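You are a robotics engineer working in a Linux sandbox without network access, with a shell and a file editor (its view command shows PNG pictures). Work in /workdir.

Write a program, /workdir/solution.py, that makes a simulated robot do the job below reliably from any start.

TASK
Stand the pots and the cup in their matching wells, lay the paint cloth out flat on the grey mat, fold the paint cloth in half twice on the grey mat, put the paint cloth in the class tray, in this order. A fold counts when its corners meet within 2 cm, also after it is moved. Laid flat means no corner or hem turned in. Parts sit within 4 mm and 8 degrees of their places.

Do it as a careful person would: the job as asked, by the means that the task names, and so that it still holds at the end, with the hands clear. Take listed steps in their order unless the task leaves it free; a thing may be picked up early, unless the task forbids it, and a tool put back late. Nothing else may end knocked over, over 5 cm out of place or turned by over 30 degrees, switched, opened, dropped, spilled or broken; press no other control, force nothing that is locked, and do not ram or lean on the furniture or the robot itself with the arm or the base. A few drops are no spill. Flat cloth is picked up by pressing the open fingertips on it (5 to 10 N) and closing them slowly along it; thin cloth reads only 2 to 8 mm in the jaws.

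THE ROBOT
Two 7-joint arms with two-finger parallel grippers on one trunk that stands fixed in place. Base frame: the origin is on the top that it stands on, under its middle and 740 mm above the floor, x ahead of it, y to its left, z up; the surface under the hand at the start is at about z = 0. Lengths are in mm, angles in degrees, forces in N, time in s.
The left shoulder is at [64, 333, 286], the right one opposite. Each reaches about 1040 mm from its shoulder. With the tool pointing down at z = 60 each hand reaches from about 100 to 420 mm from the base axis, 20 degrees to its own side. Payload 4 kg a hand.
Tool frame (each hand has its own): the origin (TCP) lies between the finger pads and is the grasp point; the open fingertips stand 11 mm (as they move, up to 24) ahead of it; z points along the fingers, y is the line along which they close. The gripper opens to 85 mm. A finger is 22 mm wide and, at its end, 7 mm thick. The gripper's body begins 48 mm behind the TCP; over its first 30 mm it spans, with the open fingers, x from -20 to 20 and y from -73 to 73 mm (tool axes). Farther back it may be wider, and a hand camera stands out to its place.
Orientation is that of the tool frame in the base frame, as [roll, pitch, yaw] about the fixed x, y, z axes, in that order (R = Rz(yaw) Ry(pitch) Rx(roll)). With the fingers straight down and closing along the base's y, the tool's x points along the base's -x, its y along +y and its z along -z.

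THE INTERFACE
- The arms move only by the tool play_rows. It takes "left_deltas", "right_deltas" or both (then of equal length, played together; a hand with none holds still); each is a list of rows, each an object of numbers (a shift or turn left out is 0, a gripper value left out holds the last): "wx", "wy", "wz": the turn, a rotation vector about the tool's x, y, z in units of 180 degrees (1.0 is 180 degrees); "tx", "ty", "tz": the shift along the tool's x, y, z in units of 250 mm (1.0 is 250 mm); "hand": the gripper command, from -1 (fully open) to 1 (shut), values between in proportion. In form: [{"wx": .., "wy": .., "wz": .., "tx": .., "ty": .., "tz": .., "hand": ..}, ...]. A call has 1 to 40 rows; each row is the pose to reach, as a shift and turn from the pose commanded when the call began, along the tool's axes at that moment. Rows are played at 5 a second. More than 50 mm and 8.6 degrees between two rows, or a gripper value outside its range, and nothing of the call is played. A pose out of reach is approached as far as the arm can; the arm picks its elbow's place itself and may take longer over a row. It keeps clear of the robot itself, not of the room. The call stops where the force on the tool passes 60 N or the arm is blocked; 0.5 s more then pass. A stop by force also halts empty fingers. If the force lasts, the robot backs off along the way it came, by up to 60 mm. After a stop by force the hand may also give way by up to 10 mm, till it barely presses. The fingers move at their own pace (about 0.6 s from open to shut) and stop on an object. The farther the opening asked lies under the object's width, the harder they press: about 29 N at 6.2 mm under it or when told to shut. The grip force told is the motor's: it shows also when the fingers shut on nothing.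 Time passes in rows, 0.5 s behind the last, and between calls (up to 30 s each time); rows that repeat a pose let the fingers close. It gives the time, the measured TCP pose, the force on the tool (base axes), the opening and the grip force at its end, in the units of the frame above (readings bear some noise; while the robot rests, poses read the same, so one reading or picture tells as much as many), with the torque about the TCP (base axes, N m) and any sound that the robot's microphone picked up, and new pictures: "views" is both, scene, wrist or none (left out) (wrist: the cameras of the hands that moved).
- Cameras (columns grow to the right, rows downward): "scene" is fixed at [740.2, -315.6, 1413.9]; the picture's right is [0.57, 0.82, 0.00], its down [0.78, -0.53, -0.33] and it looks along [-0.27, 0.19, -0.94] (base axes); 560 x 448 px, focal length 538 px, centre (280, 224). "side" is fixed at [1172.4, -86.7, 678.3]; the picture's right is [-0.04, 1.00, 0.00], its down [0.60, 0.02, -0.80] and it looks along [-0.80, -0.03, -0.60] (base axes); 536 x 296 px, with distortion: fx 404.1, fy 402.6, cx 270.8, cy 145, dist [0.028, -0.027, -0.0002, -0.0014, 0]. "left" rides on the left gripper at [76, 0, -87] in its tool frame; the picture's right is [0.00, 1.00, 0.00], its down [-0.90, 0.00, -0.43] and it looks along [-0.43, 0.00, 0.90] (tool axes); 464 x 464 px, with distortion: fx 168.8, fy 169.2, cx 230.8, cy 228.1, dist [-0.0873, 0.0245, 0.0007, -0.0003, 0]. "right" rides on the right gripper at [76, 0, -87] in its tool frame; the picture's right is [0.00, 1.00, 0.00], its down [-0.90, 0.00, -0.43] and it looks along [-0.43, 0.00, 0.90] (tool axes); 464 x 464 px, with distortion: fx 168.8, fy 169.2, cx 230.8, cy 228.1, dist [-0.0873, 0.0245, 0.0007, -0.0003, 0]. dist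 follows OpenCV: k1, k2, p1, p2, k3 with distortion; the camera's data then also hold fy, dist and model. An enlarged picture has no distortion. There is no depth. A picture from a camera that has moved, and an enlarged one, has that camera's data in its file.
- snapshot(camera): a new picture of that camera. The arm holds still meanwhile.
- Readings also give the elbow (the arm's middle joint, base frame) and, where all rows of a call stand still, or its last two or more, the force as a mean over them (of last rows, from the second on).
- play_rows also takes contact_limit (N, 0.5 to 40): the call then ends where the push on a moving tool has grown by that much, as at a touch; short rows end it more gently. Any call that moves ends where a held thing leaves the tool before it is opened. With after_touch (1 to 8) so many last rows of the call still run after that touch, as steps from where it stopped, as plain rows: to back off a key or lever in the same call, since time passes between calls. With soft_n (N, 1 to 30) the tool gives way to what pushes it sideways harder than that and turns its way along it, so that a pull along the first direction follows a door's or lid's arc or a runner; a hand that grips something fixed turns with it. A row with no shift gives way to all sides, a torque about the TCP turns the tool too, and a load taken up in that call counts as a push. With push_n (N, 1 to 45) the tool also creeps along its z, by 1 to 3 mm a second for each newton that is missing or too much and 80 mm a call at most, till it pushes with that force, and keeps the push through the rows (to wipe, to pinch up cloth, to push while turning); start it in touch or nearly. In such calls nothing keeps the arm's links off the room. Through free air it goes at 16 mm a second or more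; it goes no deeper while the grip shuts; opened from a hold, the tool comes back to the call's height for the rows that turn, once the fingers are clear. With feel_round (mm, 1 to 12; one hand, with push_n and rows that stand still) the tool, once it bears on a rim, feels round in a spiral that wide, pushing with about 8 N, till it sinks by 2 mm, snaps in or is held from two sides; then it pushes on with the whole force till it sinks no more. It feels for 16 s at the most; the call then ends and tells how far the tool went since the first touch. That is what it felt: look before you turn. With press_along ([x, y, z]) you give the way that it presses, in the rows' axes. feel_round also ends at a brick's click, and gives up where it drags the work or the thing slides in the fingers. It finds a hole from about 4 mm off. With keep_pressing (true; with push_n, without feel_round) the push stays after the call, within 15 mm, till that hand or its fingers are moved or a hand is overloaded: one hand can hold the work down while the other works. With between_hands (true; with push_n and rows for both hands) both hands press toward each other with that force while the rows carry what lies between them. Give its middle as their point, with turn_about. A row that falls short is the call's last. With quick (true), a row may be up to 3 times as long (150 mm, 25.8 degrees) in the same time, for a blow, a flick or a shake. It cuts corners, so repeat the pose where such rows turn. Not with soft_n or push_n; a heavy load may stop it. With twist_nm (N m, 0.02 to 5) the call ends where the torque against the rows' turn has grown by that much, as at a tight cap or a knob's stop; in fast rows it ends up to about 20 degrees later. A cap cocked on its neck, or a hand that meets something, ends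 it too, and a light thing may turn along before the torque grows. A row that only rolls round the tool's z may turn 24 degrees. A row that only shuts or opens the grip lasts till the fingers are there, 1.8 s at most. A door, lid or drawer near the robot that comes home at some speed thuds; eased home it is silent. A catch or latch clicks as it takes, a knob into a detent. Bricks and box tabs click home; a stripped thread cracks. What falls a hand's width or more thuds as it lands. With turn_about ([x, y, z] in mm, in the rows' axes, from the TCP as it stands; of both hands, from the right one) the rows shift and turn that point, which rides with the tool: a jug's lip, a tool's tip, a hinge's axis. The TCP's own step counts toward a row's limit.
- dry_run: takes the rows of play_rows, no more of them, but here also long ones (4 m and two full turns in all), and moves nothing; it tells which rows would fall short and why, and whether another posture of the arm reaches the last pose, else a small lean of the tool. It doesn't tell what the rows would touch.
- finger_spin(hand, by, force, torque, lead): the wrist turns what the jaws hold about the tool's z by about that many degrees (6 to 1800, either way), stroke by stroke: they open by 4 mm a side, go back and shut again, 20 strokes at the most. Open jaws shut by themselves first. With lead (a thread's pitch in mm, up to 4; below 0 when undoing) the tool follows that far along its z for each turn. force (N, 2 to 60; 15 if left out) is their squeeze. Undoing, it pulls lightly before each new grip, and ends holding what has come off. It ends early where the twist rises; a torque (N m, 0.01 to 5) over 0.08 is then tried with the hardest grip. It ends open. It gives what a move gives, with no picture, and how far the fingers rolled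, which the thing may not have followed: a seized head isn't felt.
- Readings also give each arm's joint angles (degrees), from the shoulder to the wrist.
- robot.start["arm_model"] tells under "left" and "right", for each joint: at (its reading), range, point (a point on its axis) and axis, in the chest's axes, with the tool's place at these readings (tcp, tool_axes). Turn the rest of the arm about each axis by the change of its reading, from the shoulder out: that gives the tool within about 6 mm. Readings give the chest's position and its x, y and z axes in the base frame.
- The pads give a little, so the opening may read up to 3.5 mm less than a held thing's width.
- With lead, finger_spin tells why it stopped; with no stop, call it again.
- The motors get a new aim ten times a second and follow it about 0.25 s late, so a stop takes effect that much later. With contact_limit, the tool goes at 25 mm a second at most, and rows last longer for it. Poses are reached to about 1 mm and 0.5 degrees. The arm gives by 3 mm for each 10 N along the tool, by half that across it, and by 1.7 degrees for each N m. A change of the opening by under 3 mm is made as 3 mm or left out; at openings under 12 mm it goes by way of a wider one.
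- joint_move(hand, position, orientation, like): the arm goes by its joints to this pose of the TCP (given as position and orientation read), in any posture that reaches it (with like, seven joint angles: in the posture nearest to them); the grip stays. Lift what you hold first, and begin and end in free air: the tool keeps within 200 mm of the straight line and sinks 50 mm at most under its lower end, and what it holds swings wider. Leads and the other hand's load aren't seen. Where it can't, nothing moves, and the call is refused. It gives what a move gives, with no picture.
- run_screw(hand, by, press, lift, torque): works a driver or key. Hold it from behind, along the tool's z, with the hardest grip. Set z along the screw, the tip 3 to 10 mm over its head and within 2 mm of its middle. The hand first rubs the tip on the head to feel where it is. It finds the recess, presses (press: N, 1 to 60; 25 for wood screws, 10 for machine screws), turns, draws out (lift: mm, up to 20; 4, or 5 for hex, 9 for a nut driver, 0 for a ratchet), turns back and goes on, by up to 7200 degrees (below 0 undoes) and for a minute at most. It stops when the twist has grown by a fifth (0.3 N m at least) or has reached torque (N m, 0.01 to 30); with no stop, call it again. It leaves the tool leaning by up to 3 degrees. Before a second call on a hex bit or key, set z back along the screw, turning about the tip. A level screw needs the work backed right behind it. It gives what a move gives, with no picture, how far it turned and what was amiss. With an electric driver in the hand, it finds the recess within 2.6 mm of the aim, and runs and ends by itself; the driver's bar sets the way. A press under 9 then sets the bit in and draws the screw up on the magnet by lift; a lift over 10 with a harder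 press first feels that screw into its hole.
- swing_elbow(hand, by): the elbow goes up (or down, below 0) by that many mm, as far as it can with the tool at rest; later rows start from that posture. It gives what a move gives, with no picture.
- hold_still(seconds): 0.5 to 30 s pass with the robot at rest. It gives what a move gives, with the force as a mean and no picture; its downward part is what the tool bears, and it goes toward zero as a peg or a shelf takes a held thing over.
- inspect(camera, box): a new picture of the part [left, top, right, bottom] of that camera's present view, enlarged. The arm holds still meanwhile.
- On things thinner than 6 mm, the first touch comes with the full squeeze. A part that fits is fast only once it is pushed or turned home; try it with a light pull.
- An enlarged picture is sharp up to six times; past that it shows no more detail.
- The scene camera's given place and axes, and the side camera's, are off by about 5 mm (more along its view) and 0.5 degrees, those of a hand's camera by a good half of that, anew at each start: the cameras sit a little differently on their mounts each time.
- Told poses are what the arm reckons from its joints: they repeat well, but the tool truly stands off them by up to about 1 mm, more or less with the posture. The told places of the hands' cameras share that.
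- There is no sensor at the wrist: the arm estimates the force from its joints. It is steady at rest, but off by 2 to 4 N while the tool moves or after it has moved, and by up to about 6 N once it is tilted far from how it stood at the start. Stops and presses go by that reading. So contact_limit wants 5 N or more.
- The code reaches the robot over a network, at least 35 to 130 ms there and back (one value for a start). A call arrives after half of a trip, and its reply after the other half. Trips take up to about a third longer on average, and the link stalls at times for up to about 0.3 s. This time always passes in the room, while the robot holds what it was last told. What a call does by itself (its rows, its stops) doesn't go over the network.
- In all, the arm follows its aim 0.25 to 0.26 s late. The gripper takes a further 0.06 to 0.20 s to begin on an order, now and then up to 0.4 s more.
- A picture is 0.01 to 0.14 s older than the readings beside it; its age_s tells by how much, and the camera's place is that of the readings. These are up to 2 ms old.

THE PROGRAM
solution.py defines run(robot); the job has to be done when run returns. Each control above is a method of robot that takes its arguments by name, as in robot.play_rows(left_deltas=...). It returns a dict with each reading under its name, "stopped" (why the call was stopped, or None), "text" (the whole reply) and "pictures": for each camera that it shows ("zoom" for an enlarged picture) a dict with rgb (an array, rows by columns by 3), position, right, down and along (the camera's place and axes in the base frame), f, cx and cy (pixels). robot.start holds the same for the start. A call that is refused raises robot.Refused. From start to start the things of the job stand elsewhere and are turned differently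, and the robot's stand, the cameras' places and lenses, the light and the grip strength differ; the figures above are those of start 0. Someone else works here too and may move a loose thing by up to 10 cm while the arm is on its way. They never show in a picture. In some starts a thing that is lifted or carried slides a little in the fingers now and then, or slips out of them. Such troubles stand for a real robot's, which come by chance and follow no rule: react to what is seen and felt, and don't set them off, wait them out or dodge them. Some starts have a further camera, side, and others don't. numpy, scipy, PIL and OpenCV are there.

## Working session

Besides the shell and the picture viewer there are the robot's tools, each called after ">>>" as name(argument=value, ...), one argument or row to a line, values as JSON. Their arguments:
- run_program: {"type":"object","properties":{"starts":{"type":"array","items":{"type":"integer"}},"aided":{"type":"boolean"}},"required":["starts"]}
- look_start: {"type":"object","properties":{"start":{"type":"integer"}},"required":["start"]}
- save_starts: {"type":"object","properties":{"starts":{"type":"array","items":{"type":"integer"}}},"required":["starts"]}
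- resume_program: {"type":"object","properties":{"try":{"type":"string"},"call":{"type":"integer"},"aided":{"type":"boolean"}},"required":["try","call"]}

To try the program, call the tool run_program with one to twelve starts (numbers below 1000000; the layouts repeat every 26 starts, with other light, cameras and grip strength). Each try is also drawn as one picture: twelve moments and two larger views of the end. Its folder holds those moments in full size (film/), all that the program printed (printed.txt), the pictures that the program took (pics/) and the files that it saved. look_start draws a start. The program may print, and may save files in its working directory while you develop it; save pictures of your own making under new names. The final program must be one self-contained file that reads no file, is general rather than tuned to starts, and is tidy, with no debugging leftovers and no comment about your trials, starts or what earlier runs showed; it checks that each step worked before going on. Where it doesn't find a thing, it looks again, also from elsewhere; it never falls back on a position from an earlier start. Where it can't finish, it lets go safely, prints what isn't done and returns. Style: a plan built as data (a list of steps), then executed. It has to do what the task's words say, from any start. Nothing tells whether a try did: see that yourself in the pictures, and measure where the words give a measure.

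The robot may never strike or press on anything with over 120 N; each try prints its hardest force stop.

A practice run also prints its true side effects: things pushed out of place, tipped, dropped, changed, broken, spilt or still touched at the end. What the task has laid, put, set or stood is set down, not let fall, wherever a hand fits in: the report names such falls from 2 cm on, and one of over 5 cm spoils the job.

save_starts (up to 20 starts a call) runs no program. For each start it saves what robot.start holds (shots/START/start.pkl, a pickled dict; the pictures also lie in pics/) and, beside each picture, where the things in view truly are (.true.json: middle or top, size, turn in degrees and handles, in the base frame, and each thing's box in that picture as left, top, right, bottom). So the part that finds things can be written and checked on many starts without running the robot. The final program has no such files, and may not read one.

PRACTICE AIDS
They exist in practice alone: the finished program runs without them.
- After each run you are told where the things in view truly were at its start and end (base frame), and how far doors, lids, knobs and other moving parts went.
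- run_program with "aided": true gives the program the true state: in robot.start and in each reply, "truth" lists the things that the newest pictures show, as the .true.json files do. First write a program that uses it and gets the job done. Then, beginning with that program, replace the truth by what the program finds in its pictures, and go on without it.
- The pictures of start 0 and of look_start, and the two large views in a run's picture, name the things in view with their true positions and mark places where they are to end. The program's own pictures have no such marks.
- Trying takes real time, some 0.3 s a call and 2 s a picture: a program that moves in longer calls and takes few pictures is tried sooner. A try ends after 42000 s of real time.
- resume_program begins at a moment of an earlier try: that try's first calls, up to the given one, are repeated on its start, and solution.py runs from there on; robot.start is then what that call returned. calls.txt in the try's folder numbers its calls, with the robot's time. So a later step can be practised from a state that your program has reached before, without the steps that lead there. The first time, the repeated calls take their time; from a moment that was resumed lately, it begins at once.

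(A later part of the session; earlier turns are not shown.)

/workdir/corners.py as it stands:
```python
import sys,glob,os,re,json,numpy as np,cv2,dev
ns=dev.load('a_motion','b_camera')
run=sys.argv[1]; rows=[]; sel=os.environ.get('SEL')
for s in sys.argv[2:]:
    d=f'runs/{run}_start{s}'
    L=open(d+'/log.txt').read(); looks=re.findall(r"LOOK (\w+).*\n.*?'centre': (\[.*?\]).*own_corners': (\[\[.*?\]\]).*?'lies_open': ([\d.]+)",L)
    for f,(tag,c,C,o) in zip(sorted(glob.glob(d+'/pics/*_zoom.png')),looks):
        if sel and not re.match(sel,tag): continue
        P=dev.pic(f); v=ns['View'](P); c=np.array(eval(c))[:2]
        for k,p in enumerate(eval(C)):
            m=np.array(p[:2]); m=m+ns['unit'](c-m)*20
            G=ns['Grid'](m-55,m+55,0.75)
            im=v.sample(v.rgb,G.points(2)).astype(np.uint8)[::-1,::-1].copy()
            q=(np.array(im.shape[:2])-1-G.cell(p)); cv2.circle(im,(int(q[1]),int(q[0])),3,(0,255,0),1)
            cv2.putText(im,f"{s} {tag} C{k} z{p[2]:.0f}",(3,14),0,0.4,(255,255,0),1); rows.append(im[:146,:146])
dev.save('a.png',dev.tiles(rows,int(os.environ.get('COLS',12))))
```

View /workdir/v/a.png

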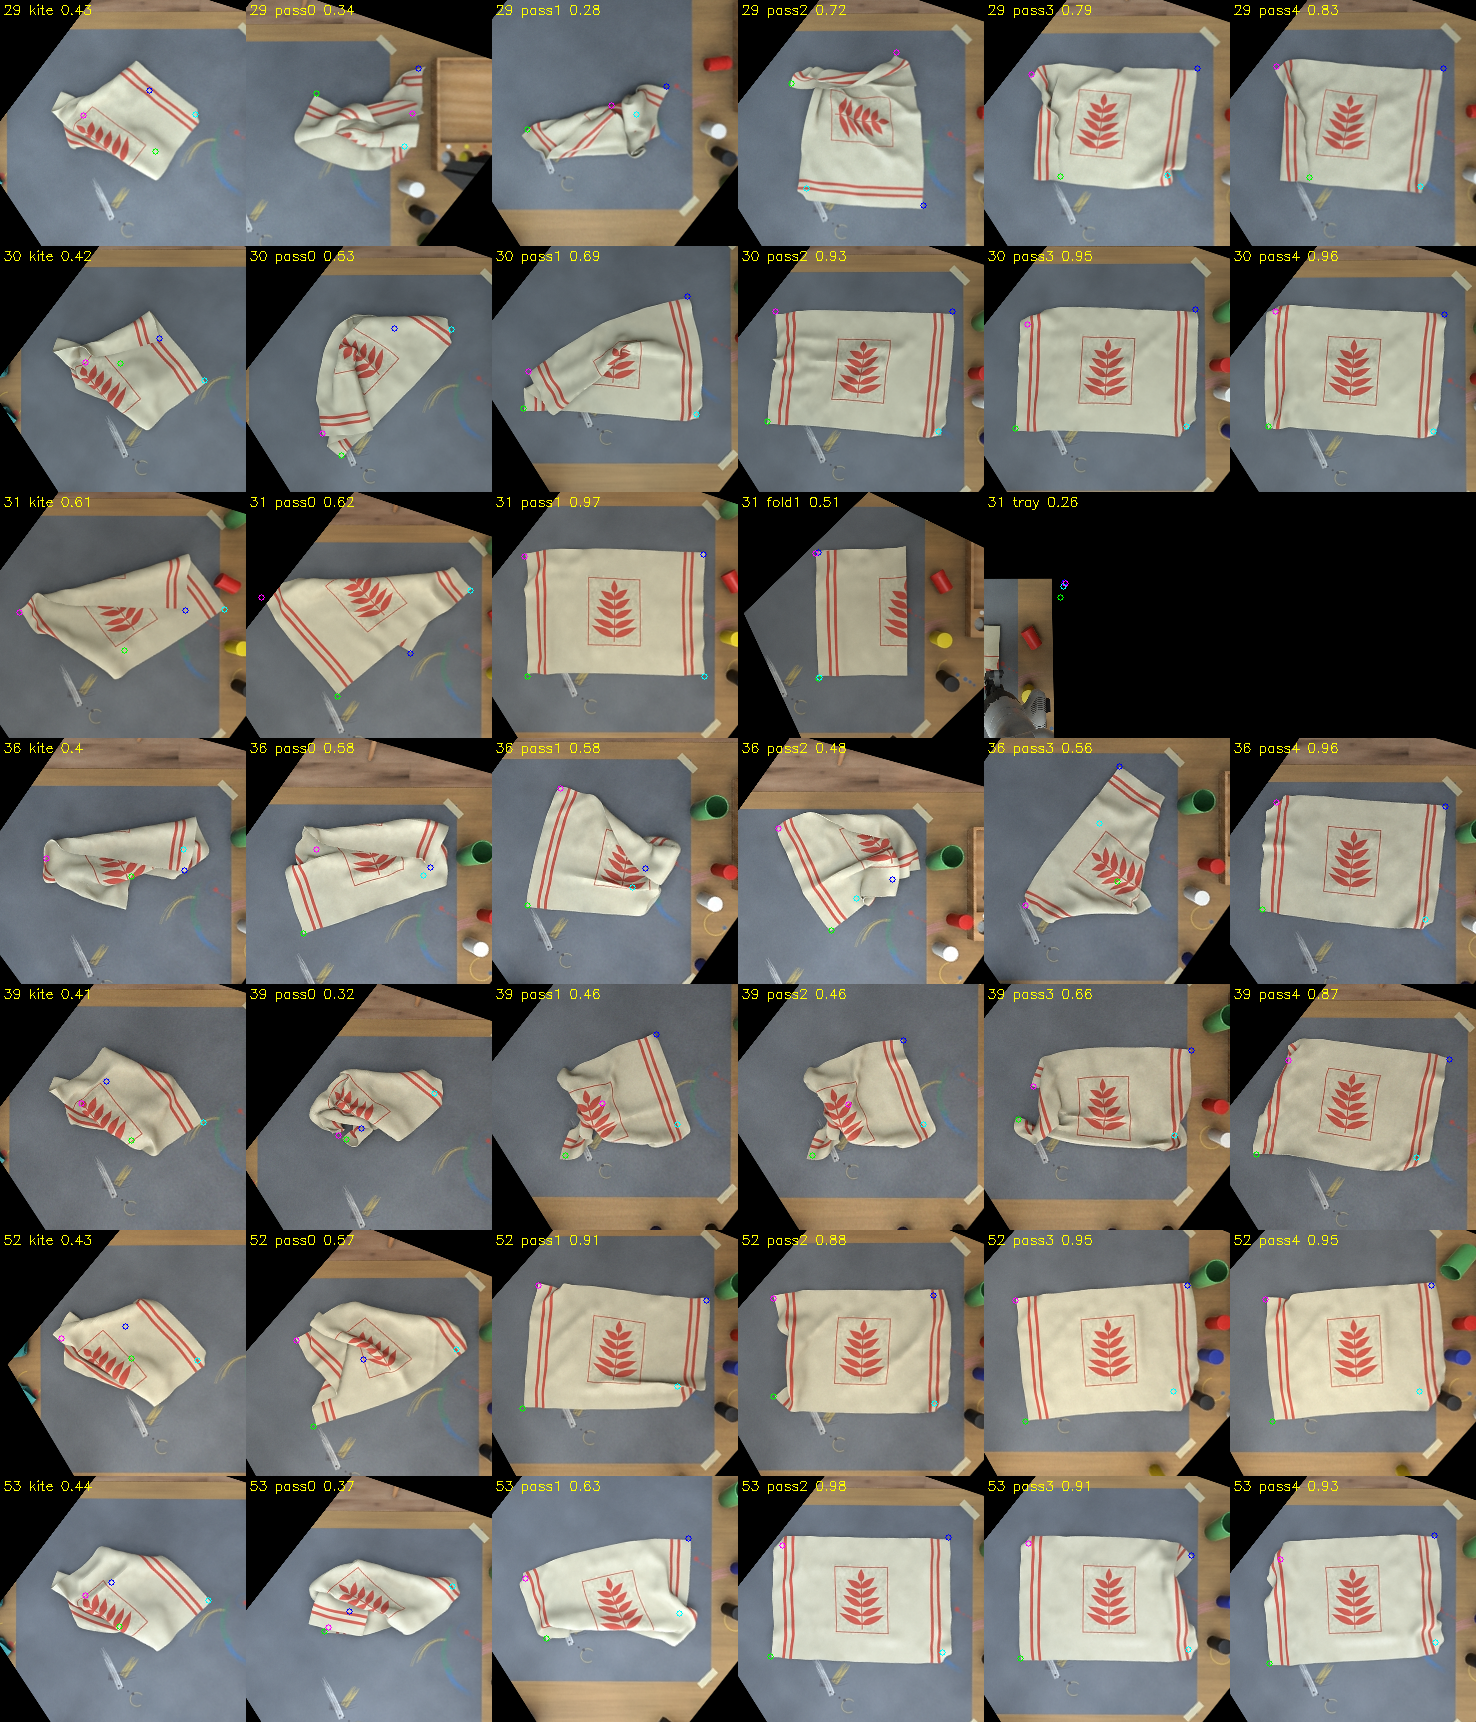

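```bash
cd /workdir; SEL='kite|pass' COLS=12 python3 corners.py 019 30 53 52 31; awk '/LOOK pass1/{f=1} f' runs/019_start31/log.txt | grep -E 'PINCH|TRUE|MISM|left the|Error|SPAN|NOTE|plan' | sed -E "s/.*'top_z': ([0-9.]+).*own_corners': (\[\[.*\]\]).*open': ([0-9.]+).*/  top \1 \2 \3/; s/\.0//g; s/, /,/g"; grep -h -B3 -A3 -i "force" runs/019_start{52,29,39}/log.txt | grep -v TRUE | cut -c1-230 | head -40
```

```text
  top 11 [[290,314,3],[290,-76,3],[557,-74,7],[554,319,2]] 0.97
NOTE worst 6 4 42
  plan 28 [ 00383139 -0.99999266] {'right': (360,[0,0]),'left': (180,[-0,-0])}
PINCH 52 {'right': 2.3,'left': 2.3}
  top 46 [[285,290,2],[288,-53,3],[562,-51,7],[557,298,2]] 0.87
  top 204 [[291,226,11],[294,207,9],[565,209,8],[559,224,8]] 08
  top 20 [[286,132,4],[288,128,1],[563,130,1],[561,137,2]] 0.49
  top 15 [[286,133,4],[288,130,1],[562,132,1],[560,140,2]] 0.51
MISMATCH1 4 8
  plan 95 [-0.99986516 -01642114] {'left': (271,[-0,12]),'right': (91,[0,-12])}
PINCH 52 {'left': 3.6,'right': 4.8}
  top 48 [[325,147,3],[307,133,1],[540,133,1],[537,137,3]] 0.43
  top 146 [[570,153,30],[564,132,3],[564,129,1],[600,137,13]] 08
  top 25 [[477,158,1],[514,135,1],[515,135,3],[507,138,4]] 0.26
  top 24 [[479,157,1],[516,134,1],[521,133,1],[513,136,4]] 0.28
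MISMATCH2 48
PINCH regrip {'left': 7.2,'right': 7.2}
  top 51 [[460,157,1],[498,134,1],[503,132,1],[495,134,4]] 0.23
  top 175 [[631,-197,51],[645,-207,42],[658,-212,39],[674,-219,47]] 07
  top 37 [[571,-196,7],[591,-199,7],[598,-202,7],[597,-204,9]] 0.23
  top 31 [[575,-196,7],[599,-202,7],[606,-205,7],[604,-207,9]] 0.26
MISMATCH3 32
     . t=51.3 R439 l:[446.8,266.1,58.4] F[0,2,-1] g5.1 q[-16,37,-21,115,-2,32,10] r:[421.8,110.8,59.2] F[0,1,0] g2.4 q[17,57,-53,92,53,45,83] 
     . t=54.5 R485 l:[229.1,150.4,299.7] F[1,0,-1] g5.1 q[-16,-17,-33,121,-24,71,-9] r:[231.4,-5.0,298.1] F[1,0,1] g2.4 q[2,30,-83,97,24,77,92] 
     . t=56.4 R510 l:[229.3,169.9,299.5] F[-1,-4,-1] g5.7 q[-16,-18,-28,122,-24,73,-4] r:[231.0,-23.2,298.7] F[-2,5,1] g2.4 q[-4,28,-86,100,23,76,94] 
       ! stopped in row 6 (left hand): the force on the tool changed by as much as was asked; the commanded pose now lies on the row's line, as far along as the tool got
SPAN 185.3377437281768 (320, 215)
     . t=61.0 R577 l:[527.2,158.6,29.0] F[-2,1,4] g5.1 q[-5,49,-30,98,20,36,-32] r:[526.8,-18.3,26.8] F[-1,0,2] g2.4 q[-1,65,-58,87,56,53,111] right left
--
     . t=79.1 R701 l:[381.4,152.2,59.9] F[1,2,-2] g2.4 q[8,34,-27,122,29,29,-85] r:[484.7,-41.4,59.1] F[-1,0,0] g9.7 q[18,47,-26,91,23,47,-23] 
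     . t=82.3 R741 l:[639.0,179.3,339.3] F[-1,1,-1] g2.4 q[-3,42,-43,49,26,90,-28] r:[638.4,-41.1,337.7] F[0,0,1] g10.0 q[17,41,-23,45,14,83,-33] 
     . t=84.0 R765 l:[637.8,190.3,339.8] F[-1,-2,-1] g2.4 q[-5,41,-43,50,25,90,-26] r:[636.8,-51.8,338.3] F[-1,3,0] g2.7 q[15,40,-23,48,13,82,-32] 
       ! stopped in row 5 (left hand): the force on the tool changed by as much as was asked; the commanded pose now lies on the row's line, as far along as the tool got
SPAN 236.94514678252818 (250, 255)
     . t=89.0 R835 l:[307.7,174.2,26.7] F[0,0,0] g2.4 q[5,38,-31,131,39,24,-68] r:[305.8,-35.2,27.7] F[1,1,4] g2.7 q[37,37,-15,122,20,20,-68] right left
--
     . t=113.0 R970 l:[534.5,162.6,60.0] F[0,0,-1] g10.8 q[16,43,-5,93,5,44,-19] r:[514.3,-68.3,60.0] F[-1,1,1] g2.7 q[36,45,11,89,-10,47,-26] 
     . t=116.7 R1006 l:[208.2,185.2,339.5] F[0,2,-1] g10.8 q[24,-14,-14,112,-4,82,-37] r:[210.2,-44.0,339.2] F[0,0,1] g2.7 q[65,6,3,94,0,86,-62] 
     . t=118.2 R1023 l:[208.5,197.6,339.3] F[-1,-3,-2] g10.5 q[23,-16,-12,113,-4,83,-34] r:[210.3,-56.8,339.4] F[0,2,1] g2.7 q[64,5,4,96,0,85,-61] 
       ! stopped in row 5 (left hand): the force on the tool changed by as much as was asked; the commanded pose now lies on the row's line, as far along as the tool got
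SPAN 256.6209652830707 (250, 255)
     . t=123.2 R1077 l:[547.2,182.9,28.9] F[-2,2,-1] g10.5 q[12,46,-6,94,4,40,-19] r:[545.9,-41.2,27.2] F[1,1,0] g2.7 q[33,52,7,81,-9,48,-23] right left
--
     . t=139.9 R1194 l:[335.5,193.1,59.7] F[1,1,-1] g2.4 q[13,28,-14,132,11,20,-33] r:[326.8,-22.2,59.8] F[0,1,-1] g2.4 q[49,33,2,115,-6,30,-44] 
     . t=143.6 R1247 l:[639.0,178.7,339.4] F[-2,0,-2] g2.4 q[7,37,-15,50,7,87,-18] r:[637.1,-38.7,338.6] F[0,-1,1] g2.4 q[27,38,4,47,-6,81,-23] 
     . t=145.1 R1269 l:[638.6,185.8,340.1] F[-1,-2,-1] g2.4 q[6,37,-15,50,6,87,-17] r:[636.8,-47.0,338.2] F[-1,3,2] g2.4 q[26,38,4,49,-6,80,-23] 
       ! stopped in row 5 (right hand): the force on the tool changed by as much as was asked; the commanded pose now lies on the row's line, as far along as the tool got
SPAN 227.30161403469077 (250, 255)
     . t=150.1 R1342 l:[305.9,168.8,29.3] F[2,0,3] g2.4 q[18,34,-13,132,8,18,-37] r:[304.7,-28.7,29.8] F[1,1,6] g2.4 q[45,36,-3,123,-8,17,-40] right left
--
     . t=162.1 R1413 l:[486.3,178.1,30.2] F[-1,0,0] g48.3 q[13,42,-9,104,11,34,-35] r:[513.2,-106.8,37.0] F[-3,0,10] g48.3 q[27,45,1,94,0,41,-21] 
     . t=164.0 R1431 l:[488.0,175.3,25.3] F[-1,2,2] g29.2 q[14,43,-9,105,12,33,-35] r:[513.0,-101.6,25.2] F[0,1,1] g38.9 q[29,46,2,94,0,40,-22] 
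       ! stops so far: 1, the hardest at 60 N
       ! stopped in row 7 (right hand): the force on the tool passed its limit at 60 N (the readings are from after the stop); the commanded pose is now the measured one
PINCH 48 {'left': 29.2, 'right': 38.9}
     . t=165.0 R1439 l:[488.9,154.4,58.4] F[0,1,-2] g29.2 q[16,40,-10,102,10,39,-36] r:[508.5,-83.3,58.9] F[0,-1,2] g38.9 q[30,44,1,92,-1,45,-23] 
       ! stops so far: 1, the hardest at 60 N
--
     . t=49.7 R457 l:[462.8,203.7,57.8] F[2,-1,2] g2.5 q[-39,64,-73,113,61,48,-61] r:[465.5,98.9,57.5] F[1,-1,0] g2.5 q[12,58,-49,89,41,38,111] 
     . t=52.7 R493 l:[228.7,172.2,296.6] F[-1,1,2] g2.5 q[-67,40,-131,124,24,66,-73] r:[229.2,68.4,298.3] F[1,-1,0] g2.5 q[2,20,-75,104,17,52,99] 
     . t=54.5 R512 l:[229.7,191.1,296.9] F[-1,-3,-1] g2.5 q[-69,43,-133,125,25,68,-73] r:[228.7,50.1,298.8] F[0,2,2] g2.5 q[-5,18,-80,106,14,52,102] 
       ! stopped in row 6 (right hand): the force on the tool changed by as much as was asked; the commanded pose now lies on the row's line, as far along as the tool got
```

View /workdir/v/a.png

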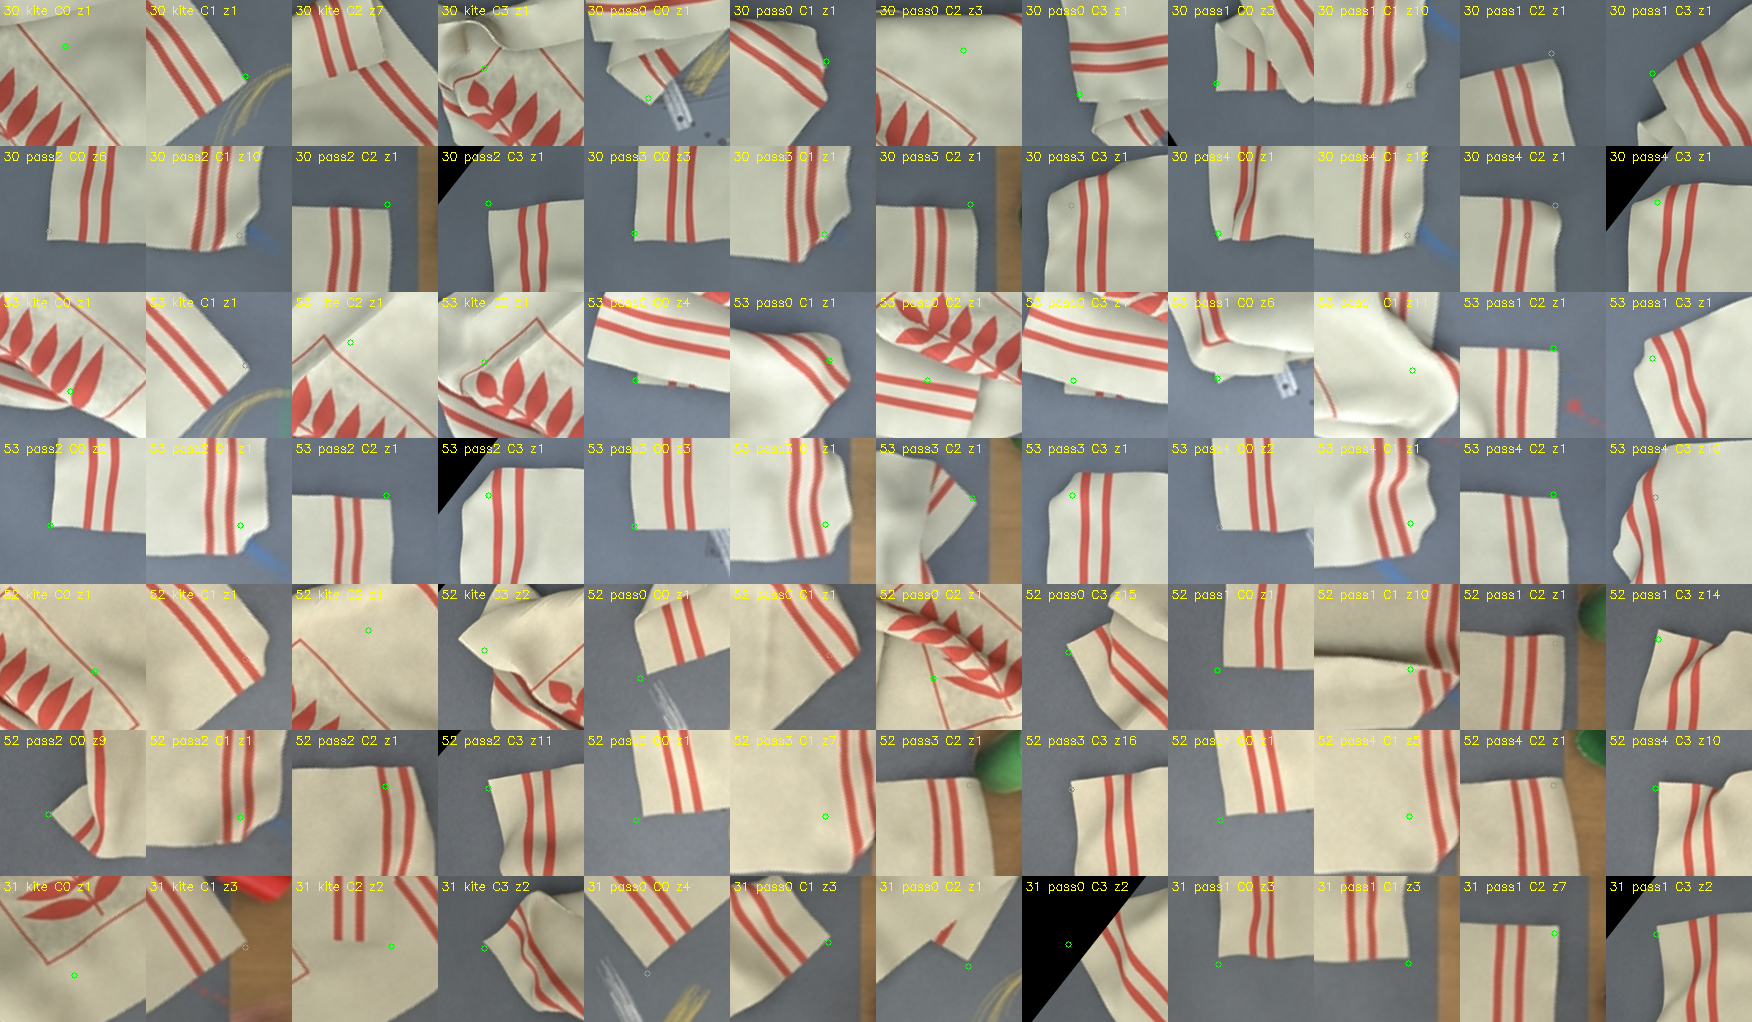

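```bash
cd /workdir; ls; ls src; wc -l src/*; cat build.sh
```

```text
build.sh
cl.sh
corners.py
dev.py
ex.sh
fake.py
lg.py
looks.py
mont.py
pics
pin.py
runs
shots
solution.py
src
start0
sum.sh
t1.py
t10.py
t11.py
t2.py
t3.py
t4.py
t5.py
t6.py
t7.py
t8.py
t9.py
tile.py
v
a_motion.py
b_camera.py
c_rigid.py
d_pots.py
e1.py
e10.py
e11.py
e2.py
e3.py
e4.py
e5.py
e6.py
e7.py
e8.py
e9.py
f_hands.py
old_c_rigid.txt
old_d_pots.txt
old_f_hands.txt
x_base.py
x_dev.py
   249 src/a_motion.py
   121 src/b_camera.py
   239 src/c_rigid.py
   436 src/d_pots.py
    18 src/e1.py
    46 src/e10.py
   135 src/e11.py
    14 src/e2.py
    15 src/e3.py
     8 src/e4.py
   102 src/e5.py
    68 src/e6.py
   105 src/e7.py
    79 src/e8.py
   130 src/e9.py
   189 src/f_hands.py
   167 src/old_c_rigid.txt
   293 src/old_d_pots.txt
   151 src/old_f_hands.txt
    61 src/x_base.py
    22 src/x_dev.py
  2648 total
#!/bin/sh
cd /workdir/src && cat a_motion.py b_camera.py c_rigid.py d_pots.py $(ls f_*.py g_*.py 2>/dev/null) x_dev.py $1.py > ../solution.py && cd .. && python3 -c "import solution"
```

```bash
cd /workdir; cat src/a_motion.py src/b_camera.py
```

```text
import collections
import copy
import functools
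import itertools
import math

import cv2
import numpy as np
from scipy import ndimage, optimize
from scipy.spatial.transform import Rotation

HANDS = ("left", "right")
SHOULDER = {"left": np.array([60.0, 330.0, 286.0]), "right": np.array([60.0, -330.0, 286.0])}
UPPER_ARM, FOREARM, WRIST_TO_TCP = 421.0, 314.0, 309.5
FINGERS_DOWN = np.diag([-1.0, 1.0, -1.0])
FULL_GAP = 85.0
ROWS_PER_S = 5


def norm(v):
    return float(np.linalg.norm(v))


def unit(v):
    v = np.asarray(v, float)
    return v / max(norm(v), 1e-9)


def heading(v):
    return math.degrees(math.atan2(v[1], v[0]))


def along(degrees):
    return np.array([math.cos(math.radians(degrees)), math.sin(math.radians(degrees))])


def wrap(degrees):
    return (degrees + 180.0) % 360.0 - 180.0


def at(xy, z):
    return np.array([xy[0], xy[1], z], float)


def tip_ahead(gap):
    """How far the fingertips stand ahead of the TCP at this opening."""
    return 24.3 - 57.2 * (1 - math.sqrt(1 - (gap / 114.3 - 0.09) ** 2))


class Pose:
    """A tool pose: the fingers point down, turned by yaw, then leant over.

    At yaw 0 the jaws close along y and the camera is on the -x side. Yaw is not wrapped, so
    that it also tells how the wrist is wound. lean is a level vector in degrees that points
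    to where the wrist leans."""

    def __init__(self, p, yaw, lean=(0.0, 0.0)):
        self.p, self.yaw, self.lean = np.array(p, float), float(yaw), np.array(lean, float)

    @property
    def axes(self):
        tilt = Rotation.from_rotvec([-self.lean[1], self.lean[0], 0.0], degrees=True)
        return (tilt * Rotation.from_euler("z", self.yaw, degrees=True)).as_matrix() @ FINGERS_DOWN

    def but(self, p=None, z=None, yaw=None, lean=None):
        p = self.p if p is None else p
        return Pose(p if z is None else at(p, z), self.yaw if yaw is None else yaw,
                    self.lean if lean is None else lean)

    def shifted(self, by):
        return self.but(p=self.p + by)

    def toward(self, other, share):
        return Pose(self.p + (other.p - self.p) * share, self.yaw + (other.yaw - self.yaw) * share,
                    self.lean + (other.lean - self.lean) * share)


def azimuth(hand, pose):
    return heading(pose.p - WRIST_TO_TCP * pose.axes[:, 2] - SHOULDER[hand])


def wound(hand, pose):
    """The same pose, with the winding of the yaw that the wrist's range allows."""
    base = azimuth(hand, pose)
    return pose.but(yaw=base + (pose.yaw - base) % 360.0)


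def posture(hand, pose):
    """Joint angles with the elbow up, and the degrees to spare at the tightest joint."""
    axes = pose.axes
    tool = axes[:, 2]
    reach = pose.p - WRIST_TO_TCP * tool - SHOULDER[hand]
    span = norm(reach)
    cosine = (span ** 2 - UPPER_ARM ** 2 - FOREARM ** 2) / (2 * UPPER_ARM * FOREARM)
    if abs(cosine) >= 1:
        return None, -abs(span - 490.0) / 5
    elbow = math.acos(cosine)
    shoulder = math.acos(reach[2] / span) - math.atan2(FOREARM * math.sin(elbow), UPPER_ARM + FOREARM * cosine)
    out = unit(at(reach, 0))
    side = np.cross([0, 0, 1], out)
    fore = out * math.sin(shoulder + elbow) + at((0, 0), math.cos(shoulder + elbow))
    hinge = unit(np.cross(fore, tool))
    twist = math.degrees(math.atan2(np.cross(side, hinge) @ fore, side @ hinge))
    bend = math.degrees(math.acos(np.clip(fore @ tool, -1, 1)))
    roll = math.degrees(math.atan2(np.cross(hinge, -axes[:, 1]) @ tool, -hinge @ axes[:, 1]))
    expected = heading(out) + 180.0 - pose.yaw
    roll = expected + wrap(roll - expected)
    sign = 1 if hand == "left" else -1
    joints = [-sign * heading(out), math.degrees(shoulder), 0.0, math.degrees(elbow), sign * twist, bend, sign * roll]
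    spare = min(145 - joints[3], joints[3] - 12, 117 - bend, bend, 175 - abs(roll), 175 - abs(twist))
    return joints, spare


def swing(hand, start, end):
    """Poses from start to end that take the wrist round the arm's base, with the lean turning along."""
    def polar(pose):
        wrist = (pose.p - WRIST_TO_TCP * pose.axes[:, 2] - SHOULDER[hand])[:2]
        lean = [pose.lean @ along(pose.yaw), pose.lean @ along(pose.yaw + 90)]
        return np.array([norm(wrist), heading(wrist), pose.p[2], pose.yaw, *lean])

    a, b = polar(start), polar(end)
    count = 1 + int(max(abs(b[1] - a[1]) / 15, abs(b[3] - a[3]) / 40))
    poses = []
    for k in range(1, count + 1):
        radius, bearing, z, yaw, ahead, aside = a + (b - a) * k / count
        pose = Pose((0, 0, 0), yaw, ahead * along(yaw) + aside * along(yaw + 90))
        wrist = SHOULDER[hand][:2] + radius * along(bearing)
        poses.append(pose.but(p=wrist + WRIST_TO_TCP * pose.axes[:2, 2], z=z))
    return poses


class Trouble(Exception):
    """A step that can't be done."""


class Rig:
    """Moves the two arms through poses in the base frame."""

    def __init__(self, robot):
        self.robot = robot
        self.now = robot.start
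        self.aim = {}
        self.mount = {hand: np.zeros(6) for hand in HANDS}

    def call(self, name, **arguments):
        reply = getattr(self.robot, name)(**arguments)
        if "left_position" in reply:
            self.now = reply
        return reply

    def pose(self, hand):
        axes = Rotation.from_euler("xyz", self.now[hand + "_orientation"], degrees=True).as_matrix()
        up = -axes[:, 2]
        pose = Pose(self.now[hand + "_position"], 0.0, unit(up[:2]) * math.degrees(math.acos(min(up[2], 1.0))))
        yaw = heading((pose.axes @ FINGERS_DOWN).T @ -axes[:, 0])
        roll = self.now[hand + "_joint angles"][6] * (1 if hand == "left" else -1)
        expected = azimuth(hand, pose.but(yaw=yaw)) + 180.0 - roll
        return pose.but(yaw=expected + wrap(yaw - expected))

    def gap(self, hand):
        return self.now[hand + "_finger_gap"]

    def origin(self, hand):
        """The commanded pose: the reading, unless the hand was left pressing on something."""
        return self.aim.get(hand) or self.pose(hand)

    def rows(self, hand, track):
        start = self.origin(hand)
        back = start.axes.T
        rows = []
        for pose, gap in track:
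            shift = back @ (pose.p - start.p) / 250.0
            turn = Rotation.from_matrix(back @ pose.axes).as_rotvec() / math.pi
            row = dict(zip(("tx", "ty", "tz", "wx", "wy", "wz"), map(float, [*shift, *turn])))
            if gap is not None:
                row["hand"] = float(np.clip(1 - 2 * gap / FULL_GAP, -1, 1))
            rows.append(row)
        return rows

    def play(self, tracks, pressing=False, **options):
        """Plays a (pose, gap) for each row; returns why it was stopped, or None."""
        for first in range(0, len(next(iter(tracks.values()))), 40):
            parts = {hand: track[first:first + 40] for hand, track in tracks.items()}
            reply = self.call("play_rows", **{h + "_deltas": self.rows(h, t) for h, t in parts.items()}, **options)
            for hand, part in parts.items():
                self.aim[hand] = part[-1][0] if pressing and not reply["stopped"] else None
            trace(self, tracks)  #D
            if reply["stopped"]:
                return reply["stopped"]
        return None

    def tracks(self, ways, speed, gap=None, turn_rate=40.0):
        """Rows through each hand's list of poses, with the hands in step."""
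        here = {hand: self.origin(hand) for hand in ways}
        tracks = {hand: [] for hand in ways}
        for stage in zip(*ways.values()):
            goal = dict(zip(ways, stage))
            seconds = max(max(norm(goal[h].p - here[h].p) / speed,
                              math.hypot(goal[h].yaw - here[h].yaw, norm(goal[h].lean - here[h].lean)) / turn_rate)
                          for h in ways)
            count = max(1, math.ceil(seconds * ROWS_PER_S))
            for hand in ways:
                tracks[hand] += [(here[hand].toward(goal[hand], (k + 1) / count), gap) for k in range(count)]
            here = goal
        return tracks

    def move(self, ways, speed=220.0, gap=None, rest=0, **options):
        ways = {hand: way if isinstance(way, list) else [way] for hand, way in ways.items()}
        tracks = self.tracks(ways, speed, gap)
        return self.play({hand: track + track[-1:] * rest for hand, track in tracks.items()}, **options)

    def jump(self, hand, pose, like=None):
        """Goes by the joints to a pose, with the elbow up."""
        self.call("joint_move", hand=hand, position=[float(v) for v in pose.p],
                  orientation=[float(v) for v in Rotation.from_matrix(pose.axes).as_euler("xyz", degrees=True)],
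                  like=[float(v) for v in (like or posture(hand, pose)[0])])
        self.aim[hand] = None

    def reset_elbow(self, hand, pose):
        """If the elbow has wandered to the side, goes to a pose in free air with it up again."""
        if abs(self.now[hand + "_joint angles"][2]) < 22:
            return False
        here = self.pose(hand)
        self.move({hand: here.but(z=max(here.p[2], 220))})
        try:
            self.jump(hand, pose)
        except self.robot.Refused as why:
            log("   jump refused", why)  #D
            return False
        trace(self, [hand], "elbow")  #D
        return True

    def reachable(self, ways):
        """Whether the robot itself finds every pose of these ways in reach and clear of its body."""
        rows = {hand + "_deltas": self.rows(hand, [(pose, None) for pose in way]) for hand, way in ways.items()}
        try:
            text = self.call("dry_run", **rows)["text"]
            log("   dry:", text[:150])  #D
            return "fall short" not in text
        except self.robot.Refused as why:
            log("   dry refused", why)  #D
            return False

    def view(self, camera):
        """The camera's picture from the last call, or else a new one."""
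        picture = (self.now.get("pictures") or {}).get(camera)
        picture = picture or self.call("snapshot", camera=camera)["pictures"][camera]
        return View(picture, self.gap(camera)).remounted(self.mount[camera]) if camera in HANDS else View(picture)


WOOD = np.array([166.0, 136.0, 97.0])


def ramp(value, zero, one):
    return np.clip((value - zero) / (one - zero), 0.0, 1.0)


class View:
    """One picture with its camera."""

    def __init__(self, picture, gap=None):
        self.rgb = np.asarray(picture["rgb"]).astype(np.float32)
        self.position = np.array(picture["position"], float)
        self.axes = np.array([picture["right"], picture["down"], picture["along"]], float)
        self.focal = np.array([picture["f"], picture.get("fy") or picture["f"]], float)
        self.centre = np.array([picture["cx"], picture["cy"]], float)
        self.dist = np.array(picture["dist"] if picture.get("dist") is not None else np.zeros(5), float)
        self.clear = np.ones(self.rgb.shape[:2], np.float32)
        if gap is not None:
            self.clear[self.fingers(gap)] = 0

    def fingers(self, gap):
        """The part of a hand camera's picture that its own gripper covers at this opening."""
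        rows, columns = np.indices(self.rgb.shape[:2])
        across = np.abs(columns - self.centre[0]) / self.focal[0]
        pad = gap / 252.0
        edge = np.interp(across, (pad - 0.03, pad - 0.02, pad + 0.11, pad + 0.25, pad + 0.5, 1.4),
                         (0.6, 0.08, 0.08, 0.31, 0.35, 0.85))
        return (rows - self.centre[1]) / self.focal[1] > edge

    def remounted(self, error):
        """This view with the camera shifted (mm) and turned (degrees) along its own axes."""
        view = copy.copy(self)
        view.position = self.position + error[:3] @ self.axes
        view.axes = Rotation.from_rotvec(error[3:], degrees=True).as_matrix().T @ self.axes
        return view

    def pixels(self, points):
        """Where points of the base frame show; far outside for points behind the camera."""
        local = (np.asarray(points, float) - self.position) @ self.axes.T
        depth = np.maximum(local[..., 2], 1e-3)
        x, y = local[..., 0] / depth, local[..., 1] / depth
        r2 = np.minimum(x * x + y * y, 9.0)
        k1, k2, p1, p2, k3 = self.dist
        radial = 1 + r2 * (k1 + r2 * (k2 + r2 * k3))
        bent = np.stack([x * radial + 2 * p1 * x * y + p2 * (r2 + 2 * x * x),
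                         y * radial + p1 * (r2 + 2 * y * y) + 2 * p2 * x * y], -1)
        return np.clip(bent * self.focal + self.centre - 0.5, -5000, 5000)

    def sample(self, image, points):
        """The image's values at a two-dimensional array of points, 0 where they don't show."""
        pixels = self.pixels(points).astype(np.float32)
        return cv2.remap(image, pixels[..., 0], pixels[..., 1], cv2.INTER_LINEAR, borderValue=0)

    def shade(self):
        return np.log(self.rgb + 20.0)

    def tones(self):
        """Logarithms of red and of blue over green, and of the brightness, balanced on the wood."""
        rgb = cv2.GaussianBlur(self.rgb, (0, 0), 0.6) + 6.0
        table = Grid((0, -500), (620, 300), 8.0).points()
        seen = self.sample(rgb, table)[self.sample(self.clear, table) > 0.99]
        red, blue = seen[:, 0] / seen[:, 1], seen[:, 2] / seen[:, 1]
        wood = seen[(red > 1.08) & (red < 1.45) & (blue > 0.55) & (blue < 0.83)]
        if len(wood) > 100:
            rgb = rgb * ((WOOD + 6.0) / np.median(wood, axis=0)).astype(np.float32)
        r, g, b = np.log(rgb).transpose(2, 0, 1)
        return r - g, b - g, g - np.float32(math.log(WOOD[1] + 6.0))

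    def paints(self):
        """For each paint, how much each pixel looks like it."""
        red, blue, light = self.tones
        level = np.clip(128 + 80 * light * self.clear, 0, 255).astype(np.uint8)
        light = light - np.clip((cv2.medianBlur(level, 121) - np.float32(128)) / 80, -0.6, 0.3)
        plain = ramp(np.abs(red), 0.17, 0.10) * ramp(blue, -0.24, -0.15) * ramp(blue, 0.30, 0.20)
        dull = ramp(red, -0.17, -0.10) * ramp(red, 0.40, 0.30) * ramp(blue, -0.48, -0.38) * ramp(blue, 0.30, 0.20)
        return {"white": plain * ramp(blue, -0.13, -0.07) * ramp(light, 0.12, 0.32),
                "black": np.maximum(plain * ramp(light, -0.15, -0.30), dull * ramp(light, -0.55, -0.80)),
                "yellow": ramp(red, 0.26, 0.16) * ramp(red, -0.20, -0.12) * ramp(blue + red, -0.30, -0.44),
                "red": ramp(red, 0.48, 0.70),
                "blue": ramp(blue, 0.22, 0.42),
                "green": ramp(red, -0.12, -0.25) * ramp(blue, -0.02, -0.12),
                "teal": ramp(red, -0.35, -0.55) * ramp(blue, -0.15, -0.08) * ramp(blue, 0.35, 0.25),
                "beige": (ramp(red, 0.15, 0.10) * ramp(red, -0.06, -0.02) * ramp(blue, -0.06, -0.10)
                          * ramp(blue, -0.45, -0.38))}


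class Grid:
    """A level raster in the base frame: rows run along x, columns along y."""

    def __init__(self, low, high, step):
        self.low, self.step = np.array(low, float), step
        self.x, self.y = np.meshgrid(np.arange(low[0], high[0], step), np.arange(low[1], high[1], step), indexing="ij")

    @classmethod
    def around(cls, centre, radius, step):
        return cls(np.asarray(centre)[:2] - radius, np.asarray(centre)[:2] + radius, step)

    def points(self, z=0.0):
        return np.stack([self.x, self.y, np.full(self.x.shape, float(z))], -1)

    def place(self, cells):
        return self.low + np.asarray(cells, float) * self.step

    def cell(self, xy):
        return (np.asarray(xy, float)[..., :2] - self.low) / self.step

    def peak(self, score):
        cell = np.unravel_index(np.argmax(score), score.shape)
        return self.place(cell), float(score[cell])

    def ring_mean(self, image, outer, inner=-1.0):
        reach = int(outer / self.step)
        distance = np.hypot(*np.mgrid[-reach:reach + 1, -reach:reach + 1]) * self.step
        kernel = ((distance <= outer) & (distance > inner)).astype(np.float32)
        return cv2.filter2D(image, -1, kernel / kernel.sum(), borderType=cv2.BORDER_CONSTANT)
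```

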